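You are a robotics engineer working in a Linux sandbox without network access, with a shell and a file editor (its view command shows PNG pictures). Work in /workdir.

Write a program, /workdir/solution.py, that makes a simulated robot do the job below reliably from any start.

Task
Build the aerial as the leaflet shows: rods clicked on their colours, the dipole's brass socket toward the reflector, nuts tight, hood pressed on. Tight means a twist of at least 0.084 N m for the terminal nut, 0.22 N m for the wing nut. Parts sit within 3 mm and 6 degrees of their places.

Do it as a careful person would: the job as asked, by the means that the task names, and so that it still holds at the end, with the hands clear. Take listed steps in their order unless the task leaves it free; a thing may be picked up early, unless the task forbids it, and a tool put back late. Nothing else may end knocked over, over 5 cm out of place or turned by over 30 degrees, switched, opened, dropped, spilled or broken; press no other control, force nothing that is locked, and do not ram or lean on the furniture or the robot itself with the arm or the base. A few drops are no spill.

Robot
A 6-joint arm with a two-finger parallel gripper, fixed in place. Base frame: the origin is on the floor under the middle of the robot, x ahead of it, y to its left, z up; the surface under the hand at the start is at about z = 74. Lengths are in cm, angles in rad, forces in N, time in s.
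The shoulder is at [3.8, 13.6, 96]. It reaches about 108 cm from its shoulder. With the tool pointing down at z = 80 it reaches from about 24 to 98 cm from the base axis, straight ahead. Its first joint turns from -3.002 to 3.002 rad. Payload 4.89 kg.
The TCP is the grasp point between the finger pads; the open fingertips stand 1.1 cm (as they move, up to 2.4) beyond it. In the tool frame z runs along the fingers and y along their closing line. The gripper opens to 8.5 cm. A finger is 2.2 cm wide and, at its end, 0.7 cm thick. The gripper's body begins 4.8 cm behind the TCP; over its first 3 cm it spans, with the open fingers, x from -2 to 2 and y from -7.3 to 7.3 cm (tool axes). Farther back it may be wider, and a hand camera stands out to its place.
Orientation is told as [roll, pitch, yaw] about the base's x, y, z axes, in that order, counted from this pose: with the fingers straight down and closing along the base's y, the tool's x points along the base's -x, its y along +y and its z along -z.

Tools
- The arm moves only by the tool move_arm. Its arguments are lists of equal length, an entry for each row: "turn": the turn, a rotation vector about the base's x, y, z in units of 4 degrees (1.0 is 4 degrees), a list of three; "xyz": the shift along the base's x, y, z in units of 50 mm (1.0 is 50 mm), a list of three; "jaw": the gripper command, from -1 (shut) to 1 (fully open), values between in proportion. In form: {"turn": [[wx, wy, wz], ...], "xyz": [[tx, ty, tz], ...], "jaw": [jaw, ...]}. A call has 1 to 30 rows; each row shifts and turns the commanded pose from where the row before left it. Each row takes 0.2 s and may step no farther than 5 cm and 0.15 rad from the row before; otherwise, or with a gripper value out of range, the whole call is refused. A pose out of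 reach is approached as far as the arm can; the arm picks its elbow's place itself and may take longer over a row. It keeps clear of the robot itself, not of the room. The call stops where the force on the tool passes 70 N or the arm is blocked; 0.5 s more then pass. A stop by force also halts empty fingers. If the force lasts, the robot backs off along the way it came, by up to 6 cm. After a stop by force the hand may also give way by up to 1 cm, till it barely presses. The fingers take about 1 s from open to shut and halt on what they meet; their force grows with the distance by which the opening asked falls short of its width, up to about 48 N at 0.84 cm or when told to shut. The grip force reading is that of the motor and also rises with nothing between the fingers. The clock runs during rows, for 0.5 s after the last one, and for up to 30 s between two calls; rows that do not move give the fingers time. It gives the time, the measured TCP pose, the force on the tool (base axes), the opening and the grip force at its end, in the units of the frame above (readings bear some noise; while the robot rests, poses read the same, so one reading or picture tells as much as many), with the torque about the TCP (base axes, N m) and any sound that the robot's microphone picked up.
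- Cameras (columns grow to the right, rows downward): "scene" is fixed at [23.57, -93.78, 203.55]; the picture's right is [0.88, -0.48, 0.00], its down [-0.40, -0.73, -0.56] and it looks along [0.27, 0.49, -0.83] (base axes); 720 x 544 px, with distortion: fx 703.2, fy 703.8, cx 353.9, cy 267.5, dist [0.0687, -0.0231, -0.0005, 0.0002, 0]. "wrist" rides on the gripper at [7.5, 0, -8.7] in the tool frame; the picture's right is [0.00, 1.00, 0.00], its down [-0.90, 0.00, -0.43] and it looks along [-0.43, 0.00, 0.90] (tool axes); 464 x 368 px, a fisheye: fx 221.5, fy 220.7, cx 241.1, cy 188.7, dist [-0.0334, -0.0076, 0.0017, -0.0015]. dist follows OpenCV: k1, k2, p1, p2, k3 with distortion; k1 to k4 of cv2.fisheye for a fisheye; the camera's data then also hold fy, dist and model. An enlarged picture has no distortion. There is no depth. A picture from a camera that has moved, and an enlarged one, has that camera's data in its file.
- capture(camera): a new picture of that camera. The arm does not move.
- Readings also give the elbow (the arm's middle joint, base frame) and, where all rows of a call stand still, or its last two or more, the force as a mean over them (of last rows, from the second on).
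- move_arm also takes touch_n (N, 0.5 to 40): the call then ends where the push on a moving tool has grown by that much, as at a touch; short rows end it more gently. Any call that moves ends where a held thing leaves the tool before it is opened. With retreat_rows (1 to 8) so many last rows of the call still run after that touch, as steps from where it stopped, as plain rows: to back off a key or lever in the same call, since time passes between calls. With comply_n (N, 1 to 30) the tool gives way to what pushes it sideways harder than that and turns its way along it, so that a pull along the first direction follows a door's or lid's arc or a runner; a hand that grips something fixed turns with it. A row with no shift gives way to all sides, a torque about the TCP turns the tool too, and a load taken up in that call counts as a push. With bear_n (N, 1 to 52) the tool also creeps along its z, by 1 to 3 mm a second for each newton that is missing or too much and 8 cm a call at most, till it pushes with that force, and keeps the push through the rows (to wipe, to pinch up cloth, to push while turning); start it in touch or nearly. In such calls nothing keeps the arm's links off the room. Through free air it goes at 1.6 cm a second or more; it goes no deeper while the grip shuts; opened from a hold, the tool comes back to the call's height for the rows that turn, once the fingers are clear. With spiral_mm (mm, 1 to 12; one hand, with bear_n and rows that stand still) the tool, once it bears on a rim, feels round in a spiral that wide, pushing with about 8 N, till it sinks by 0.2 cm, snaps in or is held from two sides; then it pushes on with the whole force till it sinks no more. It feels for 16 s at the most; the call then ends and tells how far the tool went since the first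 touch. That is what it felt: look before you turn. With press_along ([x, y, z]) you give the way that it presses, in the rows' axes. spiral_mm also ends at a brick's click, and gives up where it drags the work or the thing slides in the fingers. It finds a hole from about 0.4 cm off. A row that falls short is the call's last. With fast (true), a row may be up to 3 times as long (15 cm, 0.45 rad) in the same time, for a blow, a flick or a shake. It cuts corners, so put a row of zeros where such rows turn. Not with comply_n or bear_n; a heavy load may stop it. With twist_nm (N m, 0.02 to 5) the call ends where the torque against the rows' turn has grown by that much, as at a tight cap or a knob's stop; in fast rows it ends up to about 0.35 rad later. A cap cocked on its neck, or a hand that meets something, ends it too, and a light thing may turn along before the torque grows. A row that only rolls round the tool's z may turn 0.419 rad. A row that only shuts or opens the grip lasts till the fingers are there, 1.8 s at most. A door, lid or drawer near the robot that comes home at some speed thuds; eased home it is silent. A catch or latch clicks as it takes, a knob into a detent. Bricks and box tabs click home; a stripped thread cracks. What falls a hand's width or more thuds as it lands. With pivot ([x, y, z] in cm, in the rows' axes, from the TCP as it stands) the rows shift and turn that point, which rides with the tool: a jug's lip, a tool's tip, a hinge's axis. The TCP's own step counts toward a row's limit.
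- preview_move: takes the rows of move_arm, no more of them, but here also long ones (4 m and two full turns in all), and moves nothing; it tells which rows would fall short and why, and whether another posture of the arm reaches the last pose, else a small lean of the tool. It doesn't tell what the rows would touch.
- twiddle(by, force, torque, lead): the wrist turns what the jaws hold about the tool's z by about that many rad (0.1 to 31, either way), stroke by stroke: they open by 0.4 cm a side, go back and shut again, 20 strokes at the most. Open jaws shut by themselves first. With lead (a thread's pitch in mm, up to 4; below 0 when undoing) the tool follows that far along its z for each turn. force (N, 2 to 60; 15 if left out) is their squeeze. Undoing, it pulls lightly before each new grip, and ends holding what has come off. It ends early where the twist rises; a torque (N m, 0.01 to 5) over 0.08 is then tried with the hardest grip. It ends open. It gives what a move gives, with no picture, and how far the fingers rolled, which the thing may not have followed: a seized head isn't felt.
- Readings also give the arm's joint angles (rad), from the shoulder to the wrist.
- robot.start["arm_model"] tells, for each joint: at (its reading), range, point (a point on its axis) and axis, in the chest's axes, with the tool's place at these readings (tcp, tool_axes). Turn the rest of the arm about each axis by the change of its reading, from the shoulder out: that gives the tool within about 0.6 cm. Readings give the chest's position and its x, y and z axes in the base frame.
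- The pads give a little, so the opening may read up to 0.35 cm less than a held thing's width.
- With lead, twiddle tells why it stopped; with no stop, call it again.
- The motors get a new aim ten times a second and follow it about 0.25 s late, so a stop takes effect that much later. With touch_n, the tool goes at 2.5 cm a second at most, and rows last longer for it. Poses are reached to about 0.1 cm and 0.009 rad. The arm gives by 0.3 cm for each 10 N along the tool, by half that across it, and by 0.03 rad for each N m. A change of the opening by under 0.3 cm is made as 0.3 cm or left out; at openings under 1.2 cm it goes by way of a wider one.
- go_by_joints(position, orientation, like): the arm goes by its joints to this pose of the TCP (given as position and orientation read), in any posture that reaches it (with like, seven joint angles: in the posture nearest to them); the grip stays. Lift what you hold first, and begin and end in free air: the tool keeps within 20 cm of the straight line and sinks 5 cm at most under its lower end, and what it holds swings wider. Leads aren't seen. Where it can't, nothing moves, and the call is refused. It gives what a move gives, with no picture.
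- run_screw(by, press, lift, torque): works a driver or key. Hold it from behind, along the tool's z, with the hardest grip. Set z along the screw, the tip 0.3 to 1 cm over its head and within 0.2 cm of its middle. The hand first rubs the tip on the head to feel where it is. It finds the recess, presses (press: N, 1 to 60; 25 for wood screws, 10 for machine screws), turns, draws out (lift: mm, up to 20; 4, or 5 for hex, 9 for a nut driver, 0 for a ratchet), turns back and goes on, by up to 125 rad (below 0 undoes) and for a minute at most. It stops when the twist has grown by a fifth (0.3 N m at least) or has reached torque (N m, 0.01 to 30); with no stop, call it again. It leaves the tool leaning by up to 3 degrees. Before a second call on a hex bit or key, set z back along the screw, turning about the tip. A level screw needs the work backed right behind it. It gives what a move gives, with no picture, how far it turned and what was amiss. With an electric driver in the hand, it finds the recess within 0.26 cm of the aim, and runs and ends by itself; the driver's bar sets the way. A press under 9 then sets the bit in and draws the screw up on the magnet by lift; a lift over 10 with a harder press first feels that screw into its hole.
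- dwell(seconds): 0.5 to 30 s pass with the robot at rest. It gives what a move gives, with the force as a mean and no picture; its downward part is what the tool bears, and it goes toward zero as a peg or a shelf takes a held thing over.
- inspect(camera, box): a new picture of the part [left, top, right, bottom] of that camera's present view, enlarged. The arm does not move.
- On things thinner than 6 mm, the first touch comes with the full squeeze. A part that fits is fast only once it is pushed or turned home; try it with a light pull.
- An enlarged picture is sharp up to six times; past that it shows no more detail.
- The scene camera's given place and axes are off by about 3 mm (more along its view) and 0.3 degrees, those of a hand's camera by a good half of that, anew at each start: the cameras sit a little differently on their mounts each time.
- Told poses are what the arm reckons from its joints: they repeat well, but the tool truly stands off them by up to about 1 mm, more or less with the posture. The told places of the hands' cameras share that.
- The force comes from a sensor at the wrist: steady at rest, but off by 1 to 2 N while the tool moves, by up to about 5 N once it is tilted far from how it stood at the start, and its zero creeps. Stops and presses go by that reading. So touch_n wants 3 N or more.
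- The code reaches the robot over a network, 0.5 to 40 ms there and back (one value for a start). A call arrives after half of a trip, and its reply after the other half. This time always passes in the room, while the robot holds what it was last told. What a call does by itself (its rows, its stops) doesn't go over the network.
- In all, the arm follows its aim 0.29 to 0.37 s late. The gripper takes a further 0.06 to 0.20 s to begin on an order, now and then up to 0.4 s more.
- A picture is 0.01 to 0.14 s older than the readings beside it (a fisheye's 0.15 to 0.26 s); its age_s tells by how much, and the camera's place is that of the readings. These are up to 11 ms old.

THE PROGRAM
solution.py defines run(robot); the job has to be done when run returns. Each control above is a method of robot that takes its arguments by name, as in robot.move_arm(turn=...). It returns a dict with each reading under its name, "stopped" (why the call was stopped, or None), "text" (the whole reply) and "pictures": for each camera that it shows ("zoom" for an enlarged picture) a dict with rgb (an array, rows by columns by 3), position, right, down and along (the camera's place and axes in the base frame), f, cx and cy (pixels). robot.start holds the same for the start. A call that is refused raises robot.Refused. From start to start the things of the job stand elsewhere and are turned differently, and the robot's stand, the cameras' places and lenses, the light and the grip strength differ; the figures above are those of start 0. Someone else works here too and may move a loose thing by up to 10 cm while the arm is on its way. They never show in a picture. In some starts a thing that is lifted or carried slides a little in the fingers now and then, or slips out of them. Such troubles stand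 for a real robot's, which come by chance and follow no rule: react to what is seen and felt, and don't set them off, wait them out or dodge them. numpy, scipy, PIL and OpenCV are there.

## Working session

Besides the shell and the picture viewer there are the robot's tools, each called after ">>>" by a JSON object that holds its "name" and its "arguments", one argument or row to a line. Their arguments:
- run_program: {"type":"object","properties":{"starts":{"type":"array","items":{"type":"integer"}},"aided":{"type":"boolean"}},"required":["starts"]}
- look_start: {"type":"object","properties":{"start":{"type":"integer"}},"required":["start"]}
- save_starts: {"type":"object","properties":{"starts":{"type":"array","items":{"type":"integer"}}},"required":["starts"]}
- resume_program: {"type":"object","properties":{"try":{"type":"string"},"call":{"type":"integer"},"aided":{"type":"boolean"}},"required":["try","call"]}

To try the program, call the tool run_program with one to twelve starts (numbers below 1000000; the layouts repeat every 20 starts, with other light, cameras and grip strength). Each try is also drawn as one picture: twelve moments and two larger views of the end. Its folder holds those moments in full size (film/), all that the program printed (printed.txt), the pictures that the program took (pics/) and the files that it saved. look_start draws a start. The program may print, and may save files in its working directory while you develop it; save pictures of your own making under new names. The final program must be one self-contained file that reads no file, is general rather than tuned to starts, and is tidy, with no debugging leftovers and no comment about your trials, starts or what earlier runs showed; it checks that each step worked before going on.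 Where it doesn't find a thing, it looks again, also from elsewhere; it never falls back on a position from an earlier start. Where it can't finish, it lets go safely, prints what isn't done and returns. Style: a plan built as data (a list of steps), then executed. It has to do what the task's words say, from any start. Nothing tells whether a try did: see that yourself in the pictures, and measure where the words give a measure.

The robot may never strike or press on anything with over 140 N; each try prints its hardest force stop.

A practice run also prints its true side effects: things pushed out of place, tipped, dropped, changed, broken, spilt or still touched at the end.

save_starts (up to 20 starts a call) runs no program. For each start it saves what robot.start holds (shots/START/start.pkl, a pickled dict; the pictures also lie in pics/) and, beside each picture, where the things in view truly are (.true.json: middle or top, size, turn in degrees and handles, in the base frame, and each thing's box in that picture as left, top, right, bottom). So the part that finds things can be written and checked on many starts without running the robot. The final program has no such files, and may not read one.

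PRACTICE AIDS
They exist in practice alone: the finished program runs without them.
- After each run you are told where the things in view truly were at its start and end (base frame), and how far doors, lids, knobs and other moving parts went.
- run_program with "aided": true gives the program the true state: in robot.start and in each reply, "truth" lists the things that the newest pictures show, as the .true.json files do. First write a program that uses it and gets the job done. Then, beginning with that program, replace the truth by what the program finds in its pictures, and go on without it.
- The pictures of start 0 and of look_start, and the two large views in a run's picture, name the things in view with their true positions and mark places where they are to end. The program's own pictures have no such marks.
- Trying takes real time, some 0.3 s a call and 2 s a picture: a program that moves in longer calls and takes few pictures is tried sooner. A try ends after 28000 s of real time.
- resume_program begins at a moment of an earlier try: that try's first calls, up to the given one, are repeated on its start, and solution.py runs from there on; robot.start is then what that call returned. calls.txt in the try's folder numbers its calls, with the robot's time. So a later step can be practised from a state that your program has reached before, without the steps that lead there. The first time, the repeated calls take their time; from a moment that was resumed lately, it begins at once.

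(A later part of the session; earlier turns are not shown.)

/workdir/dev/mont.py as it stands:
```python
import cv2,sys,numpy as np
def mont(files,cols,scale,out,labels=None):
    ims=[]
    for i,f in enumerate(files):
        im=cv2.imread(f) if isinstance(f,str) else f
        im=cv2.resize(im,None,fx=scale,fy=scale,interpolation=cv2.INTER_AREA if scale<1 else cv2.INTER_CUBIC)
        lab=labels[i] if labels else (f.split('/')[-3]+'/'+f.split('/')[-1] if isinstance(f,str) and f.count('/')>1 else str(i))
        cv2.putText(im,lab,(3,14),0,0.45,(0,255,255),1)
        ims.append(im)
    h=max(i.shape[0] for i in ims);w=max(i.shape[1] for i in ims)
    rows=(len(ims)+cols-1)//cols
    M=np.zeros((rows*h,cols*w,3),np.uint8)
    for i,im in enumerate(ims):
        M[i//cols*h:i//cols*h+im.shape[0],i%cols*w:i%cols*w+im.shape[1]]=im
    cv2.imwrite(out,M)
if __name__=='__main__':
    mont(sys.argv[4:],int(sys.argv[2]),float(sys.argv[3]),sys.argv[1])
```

```bash
cd /workdir; cat src/55_fitting.py
```

```text
# ---------------------------------------------------------------- finding a thing's pose

FLAT = ("jig", "leaflet", "board", "long batten", "short batten")
STEADY = ("dipole", "hood", "balun", "reflector")


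def rests_of(kind):
    """The axes with which a kind of thing can lie on the bench; upright comes first."""
    sides = np.pi * np.array({"hood": [X / 2, Y / 2], "wing nut": [X / 2, X / 1.5]}.get(kind, [Y / 2]))
    return rot([0 * X] if kind in FLAT else [0 * X, *sides, *-sides, np.pi * Y])


def laid(shape, middles, axes, lifts=0.0):
    """Poses with these axes whose middles lie over these places, and whose lowest points are at the lifts."""
    places = middles - axes @ shape.middle
    places[..., 2] = BENCH_Z + np.asarray(lifts) - (axes[..., 2, :] @ shape.hull.T).min(-1)
    return pose(places, axes)


def lowest(shape, poses):
    return (poses[..., 2, :3] @ shape.hull.T).min(-1) + poses[..., 2, 3] - BENCH_Z


class Search:
    """Breeds poses of a thing till they explain the colours in some views."""

    def __init__(self, thing, views, known, dice):
        self.kind, self.shape, self.dice = thing.kind, thing.shape, dice
        self.evidence = [Evidence(view, self.shape, known) for view in views]
        self.area = self.shape.shown.sum(1).max()

    def weigh(self, poses, samples=None):
        count = len(self.shape.skin)
        some = slice(None) if samples is None or samples >= count else self.dice.permutation(count)[:samples]
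        scale = count / min(samples or count, count)
        return sum(e.weigh(poses, some) for e in self.evidence) * scale / self.area

    def score(self, poses, samples=None):
        """The evidence for each pose, less what is unlikely in it: lying high or askew, or turned as this thing seldom is."""
        support, seen = self.weigh(poses, samples)
        askew = np.sqrt(np.maximum(1 - np.abs(poses[:, 2, :3]).max(-1) ** 2, 0))
        overturned = (self.kind in STEADY) * (poses[:, 2, 2] < 0.5)
        averted = (self.kind == "leaflet") * (np.sum(poses[:, :2, 1] * poses[:, :2, 3], -1) < 0)
        return support - seen * (0.03 * lowest(self.shape, poses) + 0.12 * np.minimum(askew, 0.3) + 0.12 * overturned + averted)

    def quality(self, T):
        """The share of what is seen of the thing that speaks for this pose, and how much is seen."""
        support, seen = self.weigh(T[None])[:, 0]
        return support / max(seen, 0.25), seen

    def seeds(self, allowed, count):
        main = self.shape.skin[self.evidence[0].colour_of == 0, :3]
        places, areas = map(np.concatenate, zip(*(e.spots(1.0) for e in self.evidence)))
        areas = areas * allowed(places)
        if not areas.any():
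            return np.zeros((0, 4, 4))
        crowd = np.unique(np.round(places[:, :2] / 3), axis=0, return_inverse=True)[1].ravel()
        odds = areas / np.sqrt(np.bincount(crowd, areas)[crowd] + 1e-9)
        rests = rests_of(self.kind)
        axes = rot(self.dice.uniform(-np.pi, np.pi, (count, 1)) * Z) @ rests[self.dice.integers(len(rests), size=count)]
        anchors = main[self.dice.integers(len(main), size=count)] - self.shape.middle
        places = places[self.dice.choice(len(places), count, p=odds / odds.sum())]
        return laid(self.shape, places - 0.7 * (axes @ anchors[..., None])[..., 0], axes)

    def offspring(self, poses, stride):
        n, shape, dice = len(poses), self.shape, self.dice
        sizes = stride * np.exp(dice.uniform(-2.2, 0, (n, 1)))
        halves = (shape.high - shape.low) / 2
        axes, lifts = poses[:, :3, :3], lowest(shape, poses)
        steps = axes @ (sizes * dice.normal(size=(n, 3)) * np.sqrt(halves / halves.mean()))[..., None]
        middles = at(poses, shape.middle) + steps[..., 0]
        axes = rot(sizes * dice.normal(size=(n, 1)) / shape.radius * Z) @ axes
        leap = dice.random(n)
        if self.kind in FLAT:
            return laid(shape, middles, rot(np.pi * (leap < 0.1)[:, None] * Z) @ axes)
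        levers = np.sqrt(np.square(halves).sum() - np.square(halves))
        axes = axes @ rot(1.5 * sizes * dice.normal(size=(n, 3)) / levers * (dice.random((n, 3)) < 0.3))
        flips = np.eye(3)[dice.choice(3, n, p=halves / halves.sum())] * dice.integers(1, 4, (n, 1)) * np.pi / 2
        axes = axes @ rot(flips * (leap < 0.12)[:, None])
        nearest = np.eye(3)[np.abs(axes[:, 2]).argmax(-1)] * np.sign(axes[:, 2])
        axes = rot(swing_onto((axes @ nearest[..., None])[..., 0], Z) * (leap > 0.85)[:, None]) @ axes
        tops = np.where(lifts > 3.5, 11, 3)
        lifts = lifts + 1.5 * sizes[:, 0] * dice.normal(size=n) * (dice.random(n) < 0.35)
        return laid(shape, middles, axes, np.clip(lifts, 0, tops) * (dice.random(n) > 0.1))

    def distinct(self, poses, scores, count, apart):
        """The best poses that differ from each other."""
        order = np.argsort(-scores)[:400]
        marks = carry(poses[order], self.shape.middle + np.diag(np.maximum(self.shape.high - self.shape.low, 3) / 2))
        keep, free = [], np.ones(len(order), bool)
        while free.any() and len(keep) < count:
            keep.append(free.argmax())
            free &= np.linalg.norm(marks - marks[keep[-1]], axis=-1).max(-1) > apart
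        return poses[order[keep]]

    def run(self, allowed, guesses=(), count=4000):
        """The best pose, or None where nothing of the thing's colour shows."""
        poses = np.concatenate([self.seeds(allowed, count), np.reshape(guesses, (-1, 4, 4))])
        if not len(poses):
            return None
        poses = np.concatenate([self.distinct(poses, self.score(poses, 120), 40, 1.2), np.reshape(guesses, (-1, 4, 4))])
        size = 0.5 + 0.1 * self.shape.radius
        for keep, stride, samples in [(20, 1.5, 150)] * 3 + [(10, 1.0, 250)] * 4 + [(4, 0.6, 500)] * 4 + [(1, 0.3, 900)] * 3:
            brood = np.repeat(poses, 120000 // samples // len(poses), 0)
            poses = np.concatenate([poses, self.offspring(brood, stride * size)])
            poses = self.distinct(poses, self.score(poses, samples) - 9 * ~allowed(at(poses, self.shape.middle)), keep, 1.2)
        return poses[0]


def contour(shape, T, view, depth):
    """The edges of a shape that a view shows: places, unit normals in the picture, and weights."""
    eye = at(inv(T), view.eye)
    core, tangent, first, second, rounding = np.split(shape.edges, [3, 6, 9, 12], axis=1)
    sight = unit(eye - core)
    facing = np.c_[np.sum(first * sight, -1), np.sum(second * sight, -1)]
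    bulge, across = unit(first + second), unit(np.cross(tangent, sight))
    across *= np.where(np.sum(across * bulge, -1) < 0, -1, 1)[:, None]
    crease = (facing > 0.08).all(-1)
    places = core + rounding * np.where(crease[:, None], bulge, across)
    lit = (np.c_[first @ T[2, :3], second @ T[2, :3]] > 0.4) & (facing > 0)
    mirror = np.array([s.colour == "metal" and not s.round for s in shape.solids])[shape.edge_solid]
    weights = np.where(mirror, np.where(lit.any(-1), 1.0, 0.15), np.where(crease, 0.25, 1.0))
    weights = np.where(shape.edge_solid < 0, 1.0, weights) * (facing.max(-1) >= 0)
    weights *= np.linalg.norm(np.cross(tangent, sight), axis=-1) * ~shape.hides(places, eye, shape.edge_solid)
    places = carry(T, places)
    pixels, distance = view.project(places)
    cells, inside = view.cells(pixels)
    weights *= inside & (distance < depth[cells] + 0.4)
    along = unit(view.project(places + 0.01 * tangent @ T[:3, :3].T)[0] - pixels)
    keep = weights > 0.05
    return places[keep], (along[:, ::-1] * [1, -1])[keep], weights[keep]


def common_shift(strength, normals, weights, reach):
    """The shift of all edge samples together that puts most of them on edges, as an offset along each normal."""
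    shifts = np.array(list(itertools.product(np.linspace(-reach, reach, 21), repeat=2)))
    shifts = shifts[np.linalg.norm(shifts, axis=1) <= reach]
    widened = maximum_filter1d(strength, 2 * int(reach / 16) + 1, axis=1)
    cells = np.round(normals @ shifts.T).astype(int) + strength.shape[1] // 2
    votes = weights @ np.take_along_axis(widened, cells, 1) * (1 - 0.3 * np.square(shifts / reach).sum(-1))
    return normals @ shifts[votes.argmax()]


def edge_offsets(view, pixels, normals, weights, reach):
    """How far along each normal the matching edge lies, in pixels, and how far that may be trusted (0 to 1)."""
    steps = np.arange(-np.ceil(reach) - 4, np.ceil(reach) + 5)
    lines = pixels[:, None] + steps[:, None] * normals[:, None]
    profile = sum(cv2.remap(view.smooth, (lines + side * (normals[:, ::-1] * [1, -1])[:, None]).astype(np.float32), None,
                            cv2.INTER_LINEAR, borderMode=cv2.BORDER_REPLICATE) for side in (-2, 0, 2)) / 3
    slope = np.linalg.norm(profile[:, 2:] - profile[:, :-2], axis=-1)
    left, middle, right = slope[:, :-2], slope[:, 1:-1], slope[:, 2:]
    clarity = middle ** 2 / (middle ** 2 + 0.04 ** 2)
    strength = clarity * middle ** 0.3
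    apart = (steps[2:-2] - common_shift(strength, normals, weights, reach)[:, None]) / max(0.6 * reach, 2.0)
    peaks = (middle >= left) & (middle >= right)
    best = (np.arange(len(pixels)), np.argmax(strength * peaks * np.exp(-np.square(apart)), -1))
    between = (right - left)[best] / np.maximum(2 * (2 * middle - left - right)[best], 1e-6)
    return steps[2:-2][best[1]] + np.clip(between, -0.5, 0.5), (clarity * peaks / (1 + np.square(2 * apart)))[best]


def nudged(T, step, centre):
    return shifted(turned(T, step[3:], centre), step[:3])


def edge_equations(shape, T, view, depth, reach):
    """Weighted rows that tie a small shift and turn of the pose, about its middle, to the edges seen (in cm)."""
    places, normals, weights = contour(shape, T, view, depth)
    if len(places) < 4:
        return np.zeros((0, 3)), np.zeros((0, 3)), np.zeros(0), np.zeros(0), np.zeros(2)
    pixels, distance = view.project(places)
    scale = view.f / np.median(distance)
    offsets, clarity = edge_offsets(view, pixels, normals, weights, max(reach * scale, 1.0))
    planes = np.c_[normals, -np.sum(normals * (pixels - view.centre), -1) / view.f] @ view.camera[:3, :3].T
    planes *= (view.f / distance / scale)[:, None]
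    trust = weights * clarity
    return places, planes, offsets / scale, trust * min(scale / 30, 1.5) ** 2, np.array([trust.sum(), weights.sum()])


def fit_edges(shape, T, views, known, freedom, reach=0.35, axes=np.eye(3)):
    """Refines a pose by the edges in some views; freedom gives how far it may shift (cm) and turn (rad) on each of the axes.

    Returns the pose and the share of its edges that were found.
    """
    depths = [cv2.erode(view.expect(known)[0], np.ones((3, 3))).ravel() for view in views]
    springs = np.kron(np.eye(2), axes) * 0.03 / freedom
    stiffness, moved = springs @ springs.T, np.zeros(6)
    for span in np.geomspace(reach, 0.05, 8):
        centre = at(T, shape.middle)
        *columns, tallies = zip(*(edge_equations(shape, T, view, depth, span) for view, depth in zip(views, depths)))
        places, planes, offsets, trust = map(np.concatenate, columns)
        rows = np.c_[planes, np.cross(places - centre, planes)]
        step = np.linalg.solve(rows.T * trust @ rows + stiffness, rows.T * trust @ offsets - stiffness @ moved)
        T, moved = nudged(T, step, centre), moved + step
    found, shown = sum(tallies) + np.array([0, 1e-6])
    return T, found / shown


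def fit_mount(jig, views, known, gains):
    """The correction of the camera's mount with which views of the jig from several sides agree; refines the jig's pose."""
    stiffness = np.diag((0.25 / np.array([2, 2, 0.07, 0.002, 0.002, 0.1, 0.2, 0.2, 0.2, 0.004, 0.004, 0.004])) ** 2)
    correction, moved = pose(), np.zeros(12)
    depths = [cv2.erode(view.expect(known)[0], np.ones((3, 3))).ravel() for view in views]
    for span in np.geomspace(1.2, 0.05, 10):
        centre, normal, right = jig.middle(), stiffness.copy(), -stiffness @ moved
        for view, depth in zip(views, depths):
            places, planes, offsets, trust, _ = edge_equations(jig.shape, jig.pose, view, depth, span)
            axes = view.tool[:3, :3]
            rows = np.c_[planes, np.cross(places - centre, planes), -planes @ axes, -np.cross(places - view.eye, planes) @ axes]
            normal, right = normal + rows.T * trust @ rows, right + rows.T * trust @ offsets
        step = np.linalg.solve(normal, right)
        jig.pose, moved = nudged(jig.pose, step[:6], centre), moved + step
        correction = nudged(correction, step[6:], at(correction, views[0].told[:3, 3]))
        for view in views:
            view.adjust(correction, gains)
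    return correction


def knurl_lead(T, views):
    """How much rougher the side of a terminal nut looks on its upper half than on its lower."""
    roughness = np.full(2, 1e-3)
    for view in views:
        eye = at(inv(T), view.eye)
        angles = np.arctan2(eye[1], eye[0]) + np.linspace(-0.9, 0.9, 37)
        for half, heights in enumerate((np.linspace(0.15, 0.6, 6), np.linspace(1.0, 1.55, 6))):
            places = np.array([np.c_[0.64 * np.cos(angles), 0.64 * np.sin(angles), np.full(37, z)] for z in heights])
            pixels = view.project(carry(T, places))[0].astype(np.float32)
            shades = np.log(cv2.remap(view.rgb, pixels, None, cv2.INTER_LINEAR)[..., 0].mean(0) + 20)
            roughness[half] += np.sort(np.abs(np.diff(shades[::2], 2)))[:-3].mean()
    return np.log(roughness[1] / roughness[0])
```

```bash
cd /workdir; cat src/60_eyes.py
```

```text
# ---------------------------------------------------------------- looking

PLAN_AXIS = np.arange(-170.0, 171.0)
PLAN = np.stack([*np.meshgrid(PLAN_AXIS, PLAN_AXIS), np.full((len(PLAN_AXIS),) * 2, BENCH_Z)], -1)


def greenish(rgb):
    shades = np.log(rgb + 4.0)
    over_red, over_blue = shades[..., 1] - shades[..., 0], shades[..., 1] - shades[..., 2]
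    return (over_red > 0.2) & (over_red < 0.75) & (over_blue > -0.03) & (over_red + 2 * over_blue > 0.38) & (rgb[..., 1] > 35)


def green_plan(picture):
    """A picture as a plan of the bench's level: 1 where it shows green, below 0 where it doesn't, 0 outside it."""
    local = carry(inv(camera_of(picture)), PLAN)
    flat = local[..., :2] / np.maximum(local[..., 2:], 1e-3)
    square = np.minimum(np.square(flat).sum(-1, keepdims=True), 1.5)
    stretch = 1 + np.polyval([*picture.get("dist", (0, 0))[1::-1], 0], square)
    pixels = np.clip(flat * stretch * picture["f"] + [picture["cx"], picture["cy"]], -9, 9999)
    green = greenish(cv2.GaussianBlur(picture["rgb"], (0, 0), 1.2)).astype(np.float32)
    return cv2.remap(1.4 * green - 0.4, pixels.astype(np.float32), None, cv2.INTER_LINEAR)


def bench_in(pictures):
    """The bench's pose, with y pointing away from the robot; None if too little of it shows."""
    plans = np.array([green_plan(picture) for picture in pictures])
    plan = np.where(plans.max(0) > 0, plans.max(0), plans.min(0))
    best, found = 0.4, None
    for axes in rot(np.radians(np.arange(-180.0, 0))[:, None] * Z):
        places = PLAN @ axes.T
        askew = cv2.remap(plan, (places[..., :2] - PLAN_AXIS[0]).astype(np.float32), None, cv2.INTER_LINEAR)
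        cover = cv2.blur(askew, tuple(int(n) for n in 2 * BENCH_HALF), borderType=cv2.BORDER_CONSTANT)
        if cover.max() > best:
            best, found = cover.max(), pose(places.reshape(-1, 3)[cover.argmax()], axes)
    if found is not None and inv(found)[1, 3] > 0:
        found = found @ pose(axes=rot(np.pi * Z))
    return found


SIGHTS = unit([(-0.09, 0.45, 1), (-0.58, 0, 1), (-0.09, -0.45, 1)])
SURVEY_FLOOR = 102.5
FOUND = 0.2
LEVEL = (0.5, 0.5, 0.005, 0.001, 0.001, 0.05)
NUDGED = (0.1, 0.1, 0.005, 0.003, 0.003, 0.01)
PINCHED = (0.02, 0.05, 0.002, 0.0005, 0.002, 0.0005)
SLID = (0.1, 0.05, 0.1, 0.0005, 0.05, 0.0005)
LOOSE = (0.3, 0.3, 0.3, 0.15, 0.15, 0.15)


class Eyes:
    """Finds things with the wrist camera and keeps their poses in the room up to date."""

    def __init__(self, robot, arm, room):
        self.robot, self.arm, self.room = robot, arm, room
        self.lens = robot.start["pictures"]["wrist"]
        self.mount = inv(arm.tool) @ camera_of(self.lens)
        self.correction, self.gains = pose(), np.ones(3)
        self.dice = np.random.default_rng(1)

    def known(self, *skip):
        return [self.room.bench] + self.room.others(*skip)

    def view(self, target, radius):
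        """An enlarged picture of what lies within a radius of the target."""
        local = at(inv(self.arm.tool @ self.mount), target)
        angle = np.arctan2(np.hypot(*local[:2]), local[2])
        angle *= 1 + np.polyval([*self.lens["dist"][::-1], 0], angle ** 2)
        half = np.clip(self.lens["f"] * np.arctan(radius / np.linalg.norm(local)), 39, 130)
        middle = np.array([self.lens["cx"], self.lens["cy"]]) + self.lens["f"] * angle * unit(local[:2])
        middle = np.clip(middle, half, np.array(self.lens["rgb"].shape[1::-1]) - half)
        reply = self.robot.inspect(camera="wrist", box=np.r_[middle - half, middle + half].tolist())
        view = View(reply["pictures"]["zoom"], self.arm.tool, self.arm.opening)
        view.adjust(self.correction, self.gains)
        return view

    def stances(self, target, sights, yaws, tilts, distances):
        """Sets of tool poses, each set with one orientation, that have the target in these sights; and how awkward each is."""
        outward = target - self.room.linkage.base
        yaw, tilt, distance = np.array(list(itertools.product(yaws, np.radians(tilts), distances))).T[..., None]
        azimuth = np.arctan2(outward[1], outward[0])
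        axes = rot(azimuth * Z) @ rot(-tilt * Y) @ rot(yaw * Z) @ TOOL_DOWN
        places = target - (distance[..., None] * sights + self.mount[:3, 3]) @ np.swapaxes(axes, 1, 2)
        return pose(places, axes[:, None]), (0.1 * np.abs(yaw - yaws[0]) + 0.4 * np.abs(tilt) + 0.6 * np.log(distance))[:, 0]

    def find_bench(self):
        picture = self.robot.start["pictures"]["scene"]
        for _ in range(3):
            self.room.bench.pose = bench_in([picture])
            if self.room.bench.pose is not None:
                return picture
            inward = unit((self.room.linkage.base - self.arm.aim[:3, 3]) * [1, 1, 0])
            self.arm.move(shifted(self.arm.aim, 5 * inward + 8 * Z), rest=2)
            picture = self.robot.capture(camera="scene")["pictures"]["scene"]
        raise Setback("the bench is not to be seen")

    def overview(self, yaw):
        """Views of the whole bench, taken from above everything on it."""
        targets = [(x, -18, 0) for x in np.linspace(-50, 50, 5)] + [(x, 14, 0) for x in np.linspace(50, -50, 5)]
        targets = carry(self.room.bench.pose, targets)
        first = np.linalg.norm(targets - self.arm.aim[:3, 3], axis=1).argmin()
        views, balls = [], hand_balls(FULL_OPENING)
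        self.arm.spread()
        self.arm.travel(self.room.raised(self.arm.aim, SURVEY_FLOOR - BENCH_Z, FULL_OPENING, None))
        for target in np.roll(targets, -first, 0):
            tools, costs = self.stances(target, unit([(-0.14, 0, 1)]), [yaw, 0.0], range(-20, 50, 10), (42, 48, 56))
            tools = tools[:, 0]
            high = (carry(tools, balls[:, :3])[..., 2] - balls[:, 3]).min(-1) > SURVEY_FLOOR
            costs[~high | (self.room.gap(tools, FULL_OPENING) < 2.5)] = np.inf
            if np.isfinite(costs.min()):
                self.arm.travel(tools[costs.argmin()])
                views.append(self.view(target, 26))
        return views

    def begin(self):
        """Finds the bench, the light and the things; returns the views that show them."""
        scene = self.find_bench()
        views = self.overview(0.0)
        refined = bench_in([scene] + [view.picture for view in views])
        self.room.bench.pose = self.room.bench.pose if refined is None else refined
        pixels = np.concatenate([view.small[self.room.inland(view.floor()) > 2] for view in views])
        self.gains = BENCH_GREEN / np.median(pixels[greenish(pixels)], 0)
        for view in views:
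            view.adjust(self.correction, self.gains)
        self.identify(views)
        return views

    def survey(self):
        """Looks over the whole bench again, with the camera turned another way."""
        self.identify(self.overview(self.dice.uniform(-1.2, 1.2)))

    def search(self, thing, views):
        return Search(thing, views, self.known(thing), self.dice)

    def gone(self, thing, views):
        quality, seen = self.search(thing, views).quality(thing.pose)
        return seen > 0.6 and quality < 0

    def identify(self, views):
        """Seeks each thing that has no pose yet or is no longer where it was; doubtful finds get a second search."""
        loose = [t for t in self.room.things.values() if not t.built]
        for thing in [t for t in loose if t.pose is not None and self.gone(t, views)]:
            thing.pose = None
        sought = [t for t in loose if t.pose is None]
        for _ in range(2):
            doubtful = []
            for thing in sought:
                search = self.search(thing, views)
                guesses, thing.pose = thing.guesses(), None
                T = search.run(lambda places: self.room.open_bench(places) & thing.possible(places), guesses)
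                quality, seen = (0, 0) if T is None else search.quality(T)
                if quality > FOUND and seen > 0.4:
                    thing.pose = fit_edges(thing.shape, T, views, self.known(), LEVEL, 0.8)[0] if thing.kind in FLAT else T
                doubtful += [thing] * int(quality < 0.5)
            sought = doubtful

    def calibrate(self, earlier):
        """Sees the jig from several sides, which gives its pose and how the camera sits; then corrects the earlier views."""
        jig, views = self.room.things["jig"], []
        for yaw, x in ((-1.6, 14.0), (0.0, 2.0), (1.6, 8.0)):
            target = at(jig.pose, (x, 0, BOOM_TOP))
            tools, costs = self.stances(target, SIGHTS, [yaw, 0.7 * yaw, 0.4 * yaw], (0, 15, 30), (19, 24))
            costs[self.room.gap(tools, FULL_OPENING).min(-1) < 2.5] = np.inf
            for tool in tools[costs.argmin()] if np.isfinite(costs.min()) else []:
                self.arm.travel(tool)
                views += [self.view(target, 10), self.view(target, 5)]
        self.correction = fit_mount(jig, views, self.known(jig), self.gains)
        for view in earlier:
            view.adjust(self.correction, self.gains)
        for thing in self.room.others(jig):
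            freedom = LEVEL if thing.kind in FLAT else LOOSE
            thing.pose = fit_edges(thing.shape, thing.pose, earlier, self.known(thing), freedom, 0.6)[0]

    def viewpoints(self, thing, yaw):
        """Three tool poses from which as much as may be of a thing shows; None if the hand can't get near."""
        target, shape = thing.middle(), thing.shape
        yaws = wrap(yaw + np.radians([0, 45, -45, 90, -90, 135, -135]))
        tools, costs = self.stances(target, SIGHTS, yaws, (0, 15, 30, 45), (21, 26, 33))
        marks = carry(thing.pose, shape.skin[self.dice.permutation(len(shape.skin))[:50], :3]) + 0.2 * Z
        near = [t for t in self.room.others(thing) if t.distance(target[None], 20)[0] < 20]
        best, chosen = np.inf, None
        for i in np.argsort(costs):
            if costs[i] < best and self.room.gap(tools[i], FULL_OPENING).min() > 2.2:
                hidden = [np.any([t.shape.hides(carry(inv(t.pose), marks), at(inv(t.pose), eye)) for t in near], 0)
                          for eye in at(tools[i], self.mount[:3, 3])]
                best, chosen = min((best, chosen), (costs[i] + 1.5 * np.mean(hidden), i), key=lambda pair: pair[0])
        return None if chosen is None else tools[chosen]

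    def follow(self, things, views):
        """Seeks near by those of the things that the views show to have moved."""
        for thing in [t for t in things if not t.built and t.pose is not None and self.gone(t, views)]:
            search, before = self.search(thing, views), thing.middle()
            T = search.run(lambda places: np.linalg.norm(places - before, axis=-1) < 14 + thing.shape.radius)
            thing.pose = T if T is not None and search.quality(T)[0] > FOUND + 0.1 else None

    def study(self, thing, yaw=0.0):
        """Measures a thing's pose from close by; tells whether it was there to be measured."""
        before, wide, close = thing.middle(), [], []
        self.arm.spread()
        tools = self.viewpoints(thing, yaw)
        if tools is None:
            return thing.lose()
        for tool in tools if gap(self.arm.aim, tools[0])[0] < gap(self.arm.aim, tools[-1])[0] else tools[::-1]:
            self.arm.travel(tool)
            wide.append(self.view(before, max(11, thing.shape.radius + 2)))
            close.append(self.view(before, min(thing.shape.radius + 1.6, 4.8)))
        self.follow([thing] + self.room.others(thing), wide)
        if thing.pose is None or np.linalg.norm(thing.middle() - before) > 1.5:
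            return False
        views = close + wide if thing.shape.radius > 4 else close
        search = self.search(thing, views)
        T = search.run(lambda places: np.linalg.norm(places - before, axis=-1) < 3 + 0.3 * thing.shape.radius, [thing.pose], 2000)
        T, edges = self.settled(thing, *fit_edges(thing.shape, T, views, self.known(thing), LOOSE), views)
        thing.pose = self.right_way_round(thing, T, search, close)
        if search.quality(thing.pose)[0] < FOUND or edges < 0.25:
            return thing.lose()
        return np.linalg.norm(thing.middle() - before) < 1.5

    def settled(self, thing, T, edges, views):
        """The pose laid flat on the bench, where that fits the edges about as well and clashes with nothing."""
        upward = T[:3, :3] @ max(rests_of(thing.kind)[:, 2], key=lambda up: up @ T[2, :3])
        if upward[2] < 0.985 or lowest(thing.shape, T) > 0.3:
            return T, edges
        flat = laid(thing.shape, at(T, thing.shape.middle), rot(swing_onto(upward, Z)) @ T[:3, :3])
        flat, share = fit_edges(thing.shape, flat, views, self.known(thing), (0.3, 0.3, 0.02, 0.001, 0.001, 0.1), 0.2)
        free = self.room.clearance(carry(flat, thing.shape.outline), 0.0, (thing,), bench=False) > -0.1
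        return (flat, share) if free and share > 0.85 * edges else (T, edges)

    def locate(self, thing):
        """Measures a thing's pose, seeking it over the whole bench if need be."""
        for attempt in range(6):
            if thing.pose is None:
                self.survey()
            if thing.pose is not None and self.study(thing, self.dice.uniform(-1.5, 1.5) * (attempt > 1)):
                return
        raise Setback("the %s is not to be found" % thing.name)

    def still_there(self, thing):
        """Whether a picture of what lies before the fingers agrees with a thing's pose."""
        views = [self.view(self.focus(thing, thing.pose), min(thing.shape.radius + 1.5, 5))]
        T, edges = fit_edges(thing.shape, thing.pose, views, self.known(thing), NUDGED, 0.4, views[0].camera[:3, :3])
        quality, seen = self.search(thing, views).quality(T)
        moved = np.linalg.norm(at(T, thing.shape.middle) - thing.middle())
        return seen < 0.15 or (quality > 0 and edges > 0.2 and moved < 0.35)

    def in_hand(self, thing, hold):
        """How a thing sits in the fingers: as supposed but for a small sideways error, unless it has clearly slid."""
        tool, shape, known = self.arm.tool, thing.shape, self.known(thing)
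        views = [self.view(self.focus(thing, tool @ hold), min(shape.radius + 1.5, 5))]
        level = tool[:3, :3]
        near, share = fit_edges(shape, tool @ hold, views, known, PINCHED, 0.15, level)
        far, better = max((fit_edges(shape, tool @ hold, views, known, SLID, reach, level) for reach in (0.5, 1.2)),
                          key=lambda fit: fit[1])
        self.last = near, share, far, better
        return inv(tool) @ (far if better > 1.25 * share and better > 0.3 else near)

    def focus(self, thing, T):
        """The point of a thing's length that is nearest to the fingers."""
        along = at(inv(T), self.arm.tool[:3, 3])[1]
        return at(T, thing.shape.middle + Y * np.clip(along, *both(max(thing.shape.high[1] - 4, 0))))

    @staticmethod
    def right_way_round(thing, T, search, views):
        """Tells apart the poses of a thing that have almost the same outline."""
        if thing.kind == "dipole":
            twins = np.array([T, T @ pose(axes=rot(np.pi * Z))])
            return twins[search.weigh(twins)[0].argmax()]
        if thing.kind == "nut":
            T = turned(T, np.pi * T[:3, 0], at(T, thing.shape.middle)) if knurl_lead(T, views) < 0 else T
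            level = unit(np.cross(Z, T[:3, 2])) if abs(T[2, 2]) < 0.95 else T[:3, 1]
            return pose(T[:3, 3], np.c_[np.cross(level, T[:3, 2]), level, T[:3, 2]])
        return T
```

```bash
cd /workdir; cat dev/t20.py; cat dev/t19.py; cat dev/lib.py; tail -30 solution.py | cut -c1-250
```

```text
exec(open('/workdir/dev/lib.py').read())
out,LD=pickle.load(open('runs/036_start0/prev.pkl','rb')); L=Linkage.__new__(Linkage); L.__dict__.update(LD)
T=np.array([o[0] for o in out]); bad=np.array(['body' in o[2] for o in out]); q,f,pl=L.solve(T); Bl=L.balls(pl)[:,3:]
print([o[2][:150] for o in out if 'joint ' in o[2]][:3],f[['joint ' in o[2] for o in out]])
res=[]
for x0 in (14,17,20,23,26):
  for y0 in (12,15,18,21,24):
    for z0 in (74,78,82,86,90):
        d=np.linalg.norm(np.maximum(np.abs(Bl)-[x0,y0,z0],0),axis=-1).min(-1); th=d[bad].max(); res.append(((d[~bad]<=th).sum(),'box',x0,y0,z0,round(th,1)))
for cx in (0,3,6):
  for r0 in (10,14,18,22,26):
    for z0 in (74,78,82,86,90):
        d=np.hypot(np.maximum(np.hypot(Bl[...,0]-cx,Bl[...,1])-r0,0),np.maximum(Bl[...,2]-z0,0)).min(-1); th=d[bad].max(); res.append(((d[~bad]<=th).sum(),'cyl',cx,r0,z0,round(th,1)))
for r in sorted(res)[:10]+sorted(r for r in res if r[1]=='cyl')[:3]: print(r)
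exec(open('/workdir/dev/lib.py').read())
np.set_printoptions(precision=2,suppress=True)
p='runs/035_start44/state_07.txt'; d=state_of(p); room=state_room(p); a=d['a']; A=a['aim']
print(A); q,f,pl=room.linkage.solve(A); print(q,f); print(pl-room.linkage.base,room.linkage.base)
for n,t in room.things.items(): print(n,t.middle())
import os; os.environ["OMP_NUM_THREADS"]=os.environ["OPENBLAS_NUM_THREADS"]="1"
import glob,pickle,json,time,sys,os
sys.path.insert(0,'/workdir/dev')
exec(''.join(open(f).read()+'\n\n' for f in sorted(glob.glob('/workdir/src/*.py'))))
from mont import mont
import meas
def loadset(run):
    d=pickle.load(open(run+'/meta.pkl','rb')); F=sorted(glob.glob(run+'/pics/*zoom.png'),key=lambda f:int(os.path.basename(f).split('_')[0]))
    d['views']=[View(meas.load(f),m['tool'],m['opening']) for f,m in zip(F,d['meta'])]
    for v,m in zip(d['views'],d['meta']): v.tag=m['tag']
    px=np.concatenate([v.small.reshape(-1,3)[::7] for v in d['views'] if v.tag=='survey' or v.tag[0]=='wide']).astype(float)
    L=np.log(px+4); a=L[:,1]-L[:,0]; b=L[:,1]-L[:,2]; m=(a>.22)&(b>-.02)&(a+2*b>.4)&(a<.7)
    d['gains']=BENCH_GREEN/np.median(px[m],0)
    for v in d['views']: v.adjust(pose(),d['gains'])
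    return d
def draw(v,things,scale=1,known=()):
    im=cv2.resize(v.rgb[...,::-1].copy(),None,fx=scale,fy=scale,interpolation=cv2.INTER_CUBIC)
    im=(255*(im/255.)**.75).astype(np.uint8)
    for t in things:
        if t.pose is None: continue
        dep=v.expect([k for k in list(things)+list(known) if k is not t and k.pose is not None])[0].ravel()
        P,n,w=contour(t.shape,t.pose,v,dep)
        for p,ww in zip(v.project(P)[0],w): cv2.circle(im,tuple(int(x) for x in (p+.5)*scale-.5+.5),1 if scale>1 else 0,(255,0,255) if ww>.3 else (255,255,0),-1)
    return im
NAMES={'reflector bar':'reflector','balun board':'balun','wing nut':'wing nut','folded dipole':'dipole','terminal nut':'nut','weather hood':'hood','narrow board':'board','short batten':'short batten','long batten':'long batten','leaflet':'leaflet'}
def kind_of(t):
    if t['name']=='director rod': return {round(l,1):c+' rod' for c,l in ROD_LENGTHS.items()}[t['size'][1]]
    return NAMES.get(t['name'])
def tilt_of(T): return np.degrees(np.arccos(np.clip(T[2,2],-1,1)))
ORDER=['jig','leaflet','board','long batten','short batten','dipole']+[c+' rod' for c in ROD_LENGTHS]+['reflector','hood','balun','nut','nut','wing nut']
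def surveyed(run,quiet=True):
    d=loadset(run); V=[v for v in d['views'] if v.tag=='survey']; n=int(run.split('start')[1])%20
    B=Thing('bench'); B.pose=bench_in([pickle.load(open(f'/workdir/shots/{n}/start.pkl','rb'))['pictures']['scene']]+[v.picture for v in V])
    dice=np.random.default_rng(0); known=[B]
    allowed=lambda P:(BENCH_HALF-np.abs(carry(inv(B.pose),P)[...,:2])).min(-1)>0
    for k in ORDER:
        t0=time.time(); th=Thing(k); S=Search(th,V,known,dice); T=S.run(allowed)
        if T is None: print(k,'none'); continue
        th.pose=T; q=S.quality(T); known.append(th)
        tr=sorted([t for t in d['truth'] if kind_of(t)==k],key=lambda t:np.linalg.norm(t['centre']-th.middle())); th.truth=tr[0] if tr else None
        bad=tr and (np.linalg.norm(th.middle()-tr[0]['centre'])>.7+(k=='leaflet') or abs(tilt_of(T)-tr[0]['tilt'])>15)
        if bad or not quiet: print('%-13s q %.2f seen %.1f tilt %3.0f lift %.1f t %.1f'%(k,*q,tilt_of(T),lowest(th.shape,T),time.time()-t0),(th.middle()-tr[0]['centre']).round(1) if tr else th.middle().round(1),tr[0]['tilt'] if tr else '')
    d['known']=known; return d
def fitted(run):
    d=loadset(run); f=pickle.load(open(run+'/fit.pkl','rb')); d['known']=[]; d['C']=f['C']
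    for k,T,tr in f['known']:
        th=Thing(k); th.pose=T; th.truth=tr; d['known'].append(th)
    for v in d['views']: v.adjust(f['C'],d['gains'])
    return d
def asmeas(v): return dict(position=v.eye,right=v.camera[:3,0],down=v.camera[:3,1],along=v.camera[:3,2],f=v.f,cx=v.centre[0],cy=v.centre[1],bgr=v.rgb[...,::-1].copy())
def closeups(d,name,which='tight',k=0):
    i=[i for i,t in enumerate(d['parts']) if kind_of(t)==name][k]
    return [v for v in d['views'] if v.tag==(which,i)],d['parts'][i]
def load2(run):
    d=pickle.load(open(run+'/meta2.pkl','rb')); F=sorted(glob.glob(run+'/pics/*zoom.png'),key=lambda f:int(os.path.basename(f).split('_')[0]))
    d['views']=[View(meas.load(f),m['tool'],m['opening']) for f,m in zip(F,d['meta'])]
    for v,m in zip(d['views'],d['meta']): v.tag=m['tag']; v.adjust(d['C'],d['gains'])
    d['B']=Thing('bench'); d['B'].pose=d['bench']; d['things']={}
    for n,T in d['poses'].items():
        th=Thing(n,'nut' if n.startswith('nut') else n); th.pose=T; d['things'][n]=th
    return d
def truth_of(d,th,T=None):
    T=th.pose if T is None else T
    tr=[t for t in d['truth'] if kind_of(t)==th.kind]
    if not tr or T is None: return None
    return min(tr,key=lambda t:np.linalg.norm(t['centre']-at(T,th.shape.middle)))
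def offline_eyes(d):
    room=Room(None,{n:Thing(n,'nut' if n.startswith('nut') else n) for n in d['poses']}); room.bench.pose=d['bench']
    E=Eyes.__new__(Eyes); E.room=room; E.dice=np.random.default_rng(1); E.gains=d['gains']; E.correction=d['C']; return E
def offline_room(run):
    d=pickle.load(open(run+'/meta2.pkl','rb')); G=pickle.load(open(run+'/gt.pkl','rb'))
    st=pickle.load(open('/workdir/shots/%d/start.pkl'%(int(run.split('start')[1])%20),'rb'))
    N={'nut 1':'first nut','nut 2':'second nut'}
    room=Room(Linkage(st),{N.get(n,n):Thing(N.get(n,n),'nut' if n in N else n) for n in G}); room.bench.pose=d['bench']
    for n,T in G.items(): room.things[N.get(n,n)].pose=T
    return room
def lean(T): return np.degrees(np.arccos(-T[2,2].clip(-1,1)))
def state_room(path):
    import zlib,base64
    d=pickle.loads(zlib.decompress(base64.b64decode(open(path).read()))); T={n:Thing(n,t['kind']) for n,t in d['th'].items()}
    for n,t in d['th'].items(): T[n].__dict__.update({k:v for k,v in t.items() if k!='shape'})
    L=Linkage.__new__(Linkage); L.__dict__.update(d['link']); room=Room(L,T); room.bench.pose=d['bench']; return room
def zooms(run):
    F=sorted(glob.glob(run+'/pics/*zoom.png'),key=lambda f:int(f.split('/')[-1].split('_')[0]))
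    return dict(zip([int(l.split()[0]) for l in open(run+'/calls.txt') if l.split()[-1]=='inspect'][-len(F):],F))
def state_of(path):
    import zlib,base64
    return pickle.loads(zlib.decompress(base64.b64decode(open(path).read())))
def replay(run,state):
    """offline Eyes of a saved state, and a function that gives the views of a range of calls"""
    d=state_of(run+'/state_%s.txt'%state if '/' not in state else state); room=state_room(run+'/state_%s.txt'%state if '/' not in state else state)
    E=Eyes.__new__(Eyes); E.__dict__.update(d['e'],room=room); D=zooms(run)
    def views(a,b=None,opening=8.53):
        out=[]
        for n in D:
            if a<=n<=(b or a):
                p=meas.load(D[n]); v=View(p,camera_of(p)@inv(E.mount),opening); v.adjust(E.correction,E.gains); v.n=n; out.append(v)
        return out
    return E,room.things,views
def show(ims,cols=3,out='/workdir/tmp/m1.png'):
    while len(ims)%cols: ims=ims+[0*ims[0]]
    cv2.imwrite(out,np.vstack([np.hstack(ims[i:i+cols]) for i in range(0,len(ims),cols)]))
    L=Linkage.__new__(Linkage); L.__dict__.update(d['link']); B.room=Room(L,B.things); B.room.bench.pose=d['bench']
    B.arm=Arm.__new__(Arm); B.arm.heard=''; B.arm.__dict__.update(d['a'],robot=robot,room=B.room); l=B.arm.load; B.arm.load=l and Load(B.things[l[0]],l[1])
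    B.eyes=Eyes.__new__(Eyes); B.eyes.__dict__.update(d['e'],robot=robot,arm=B.arm,room=B.room)
    B.planner=Planner(B.room); B.hands=Hands(B.arm,B.eyes,B.planner); return B
def run(robot):
    global ROBOT
    ROBOT=Spy(robot); B=restore(ROBOT,STATE) if STATE else Builder(ROBOT)
    script(B)
def retry(B,f,*a):
    for k in range(4):
        try: B.hands.free(); return f(*a)
        except Setback: pass
    raise RuntimeError('gave up')
def height(B,seat): return (B.arm.tool@B.arm.load.hold-seat)[:3,3]
def snap(B,p,r=3): B.eyes.view(p,r)
def script(B):
    a=B.arm; L=B.room.linkage; d=np.random.default_rng(0); out=[]
    while len(out)<500:
        az=d.uniform(-1.3,1.5); r=d.uniform(24,55); le=np.radians(d.uniform(0,70)); di=d.normal()*.9+az if d.random()<.7 else d.uniform(-3.2,3.2)
        T=pose((6+r*np.cos(az),r*np.sin(az),d.uniform(76,88)),rot(di*Z)@rot(-le*Y)@rot((d.uniform(-2.5,2.5))*Z)@TOOL_DOWN)
        q,f,pl=L.solve(T)
        lim=L.limits+[-.15,.15]
        if not ((q>lim[:,0])&(q<lim[:,1])).all() or np.sin(q[4])<.35: continue
        if np.linalg.norm((L.balls(pl)[3:]-L.base)[:,:2],axis=1).min()>34: continue
        U=shifted(T,12*Z+12*unit((T[:3,3]-L.base)*[1,1,0])); P=L.sweep(a.aim,U); P=np.concatenate([P[::-2][::-1],line(U,T,3,1)])
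        try: rep=ROBOT.r.preview_move(**a.rows(P))
        except ROBOT.Refused as e: continue
        out.append((T,len(P),rep['text']))
    pickle.dump((out,L.__dict__),open('prev.pkl','wb'))
STATE=None
```

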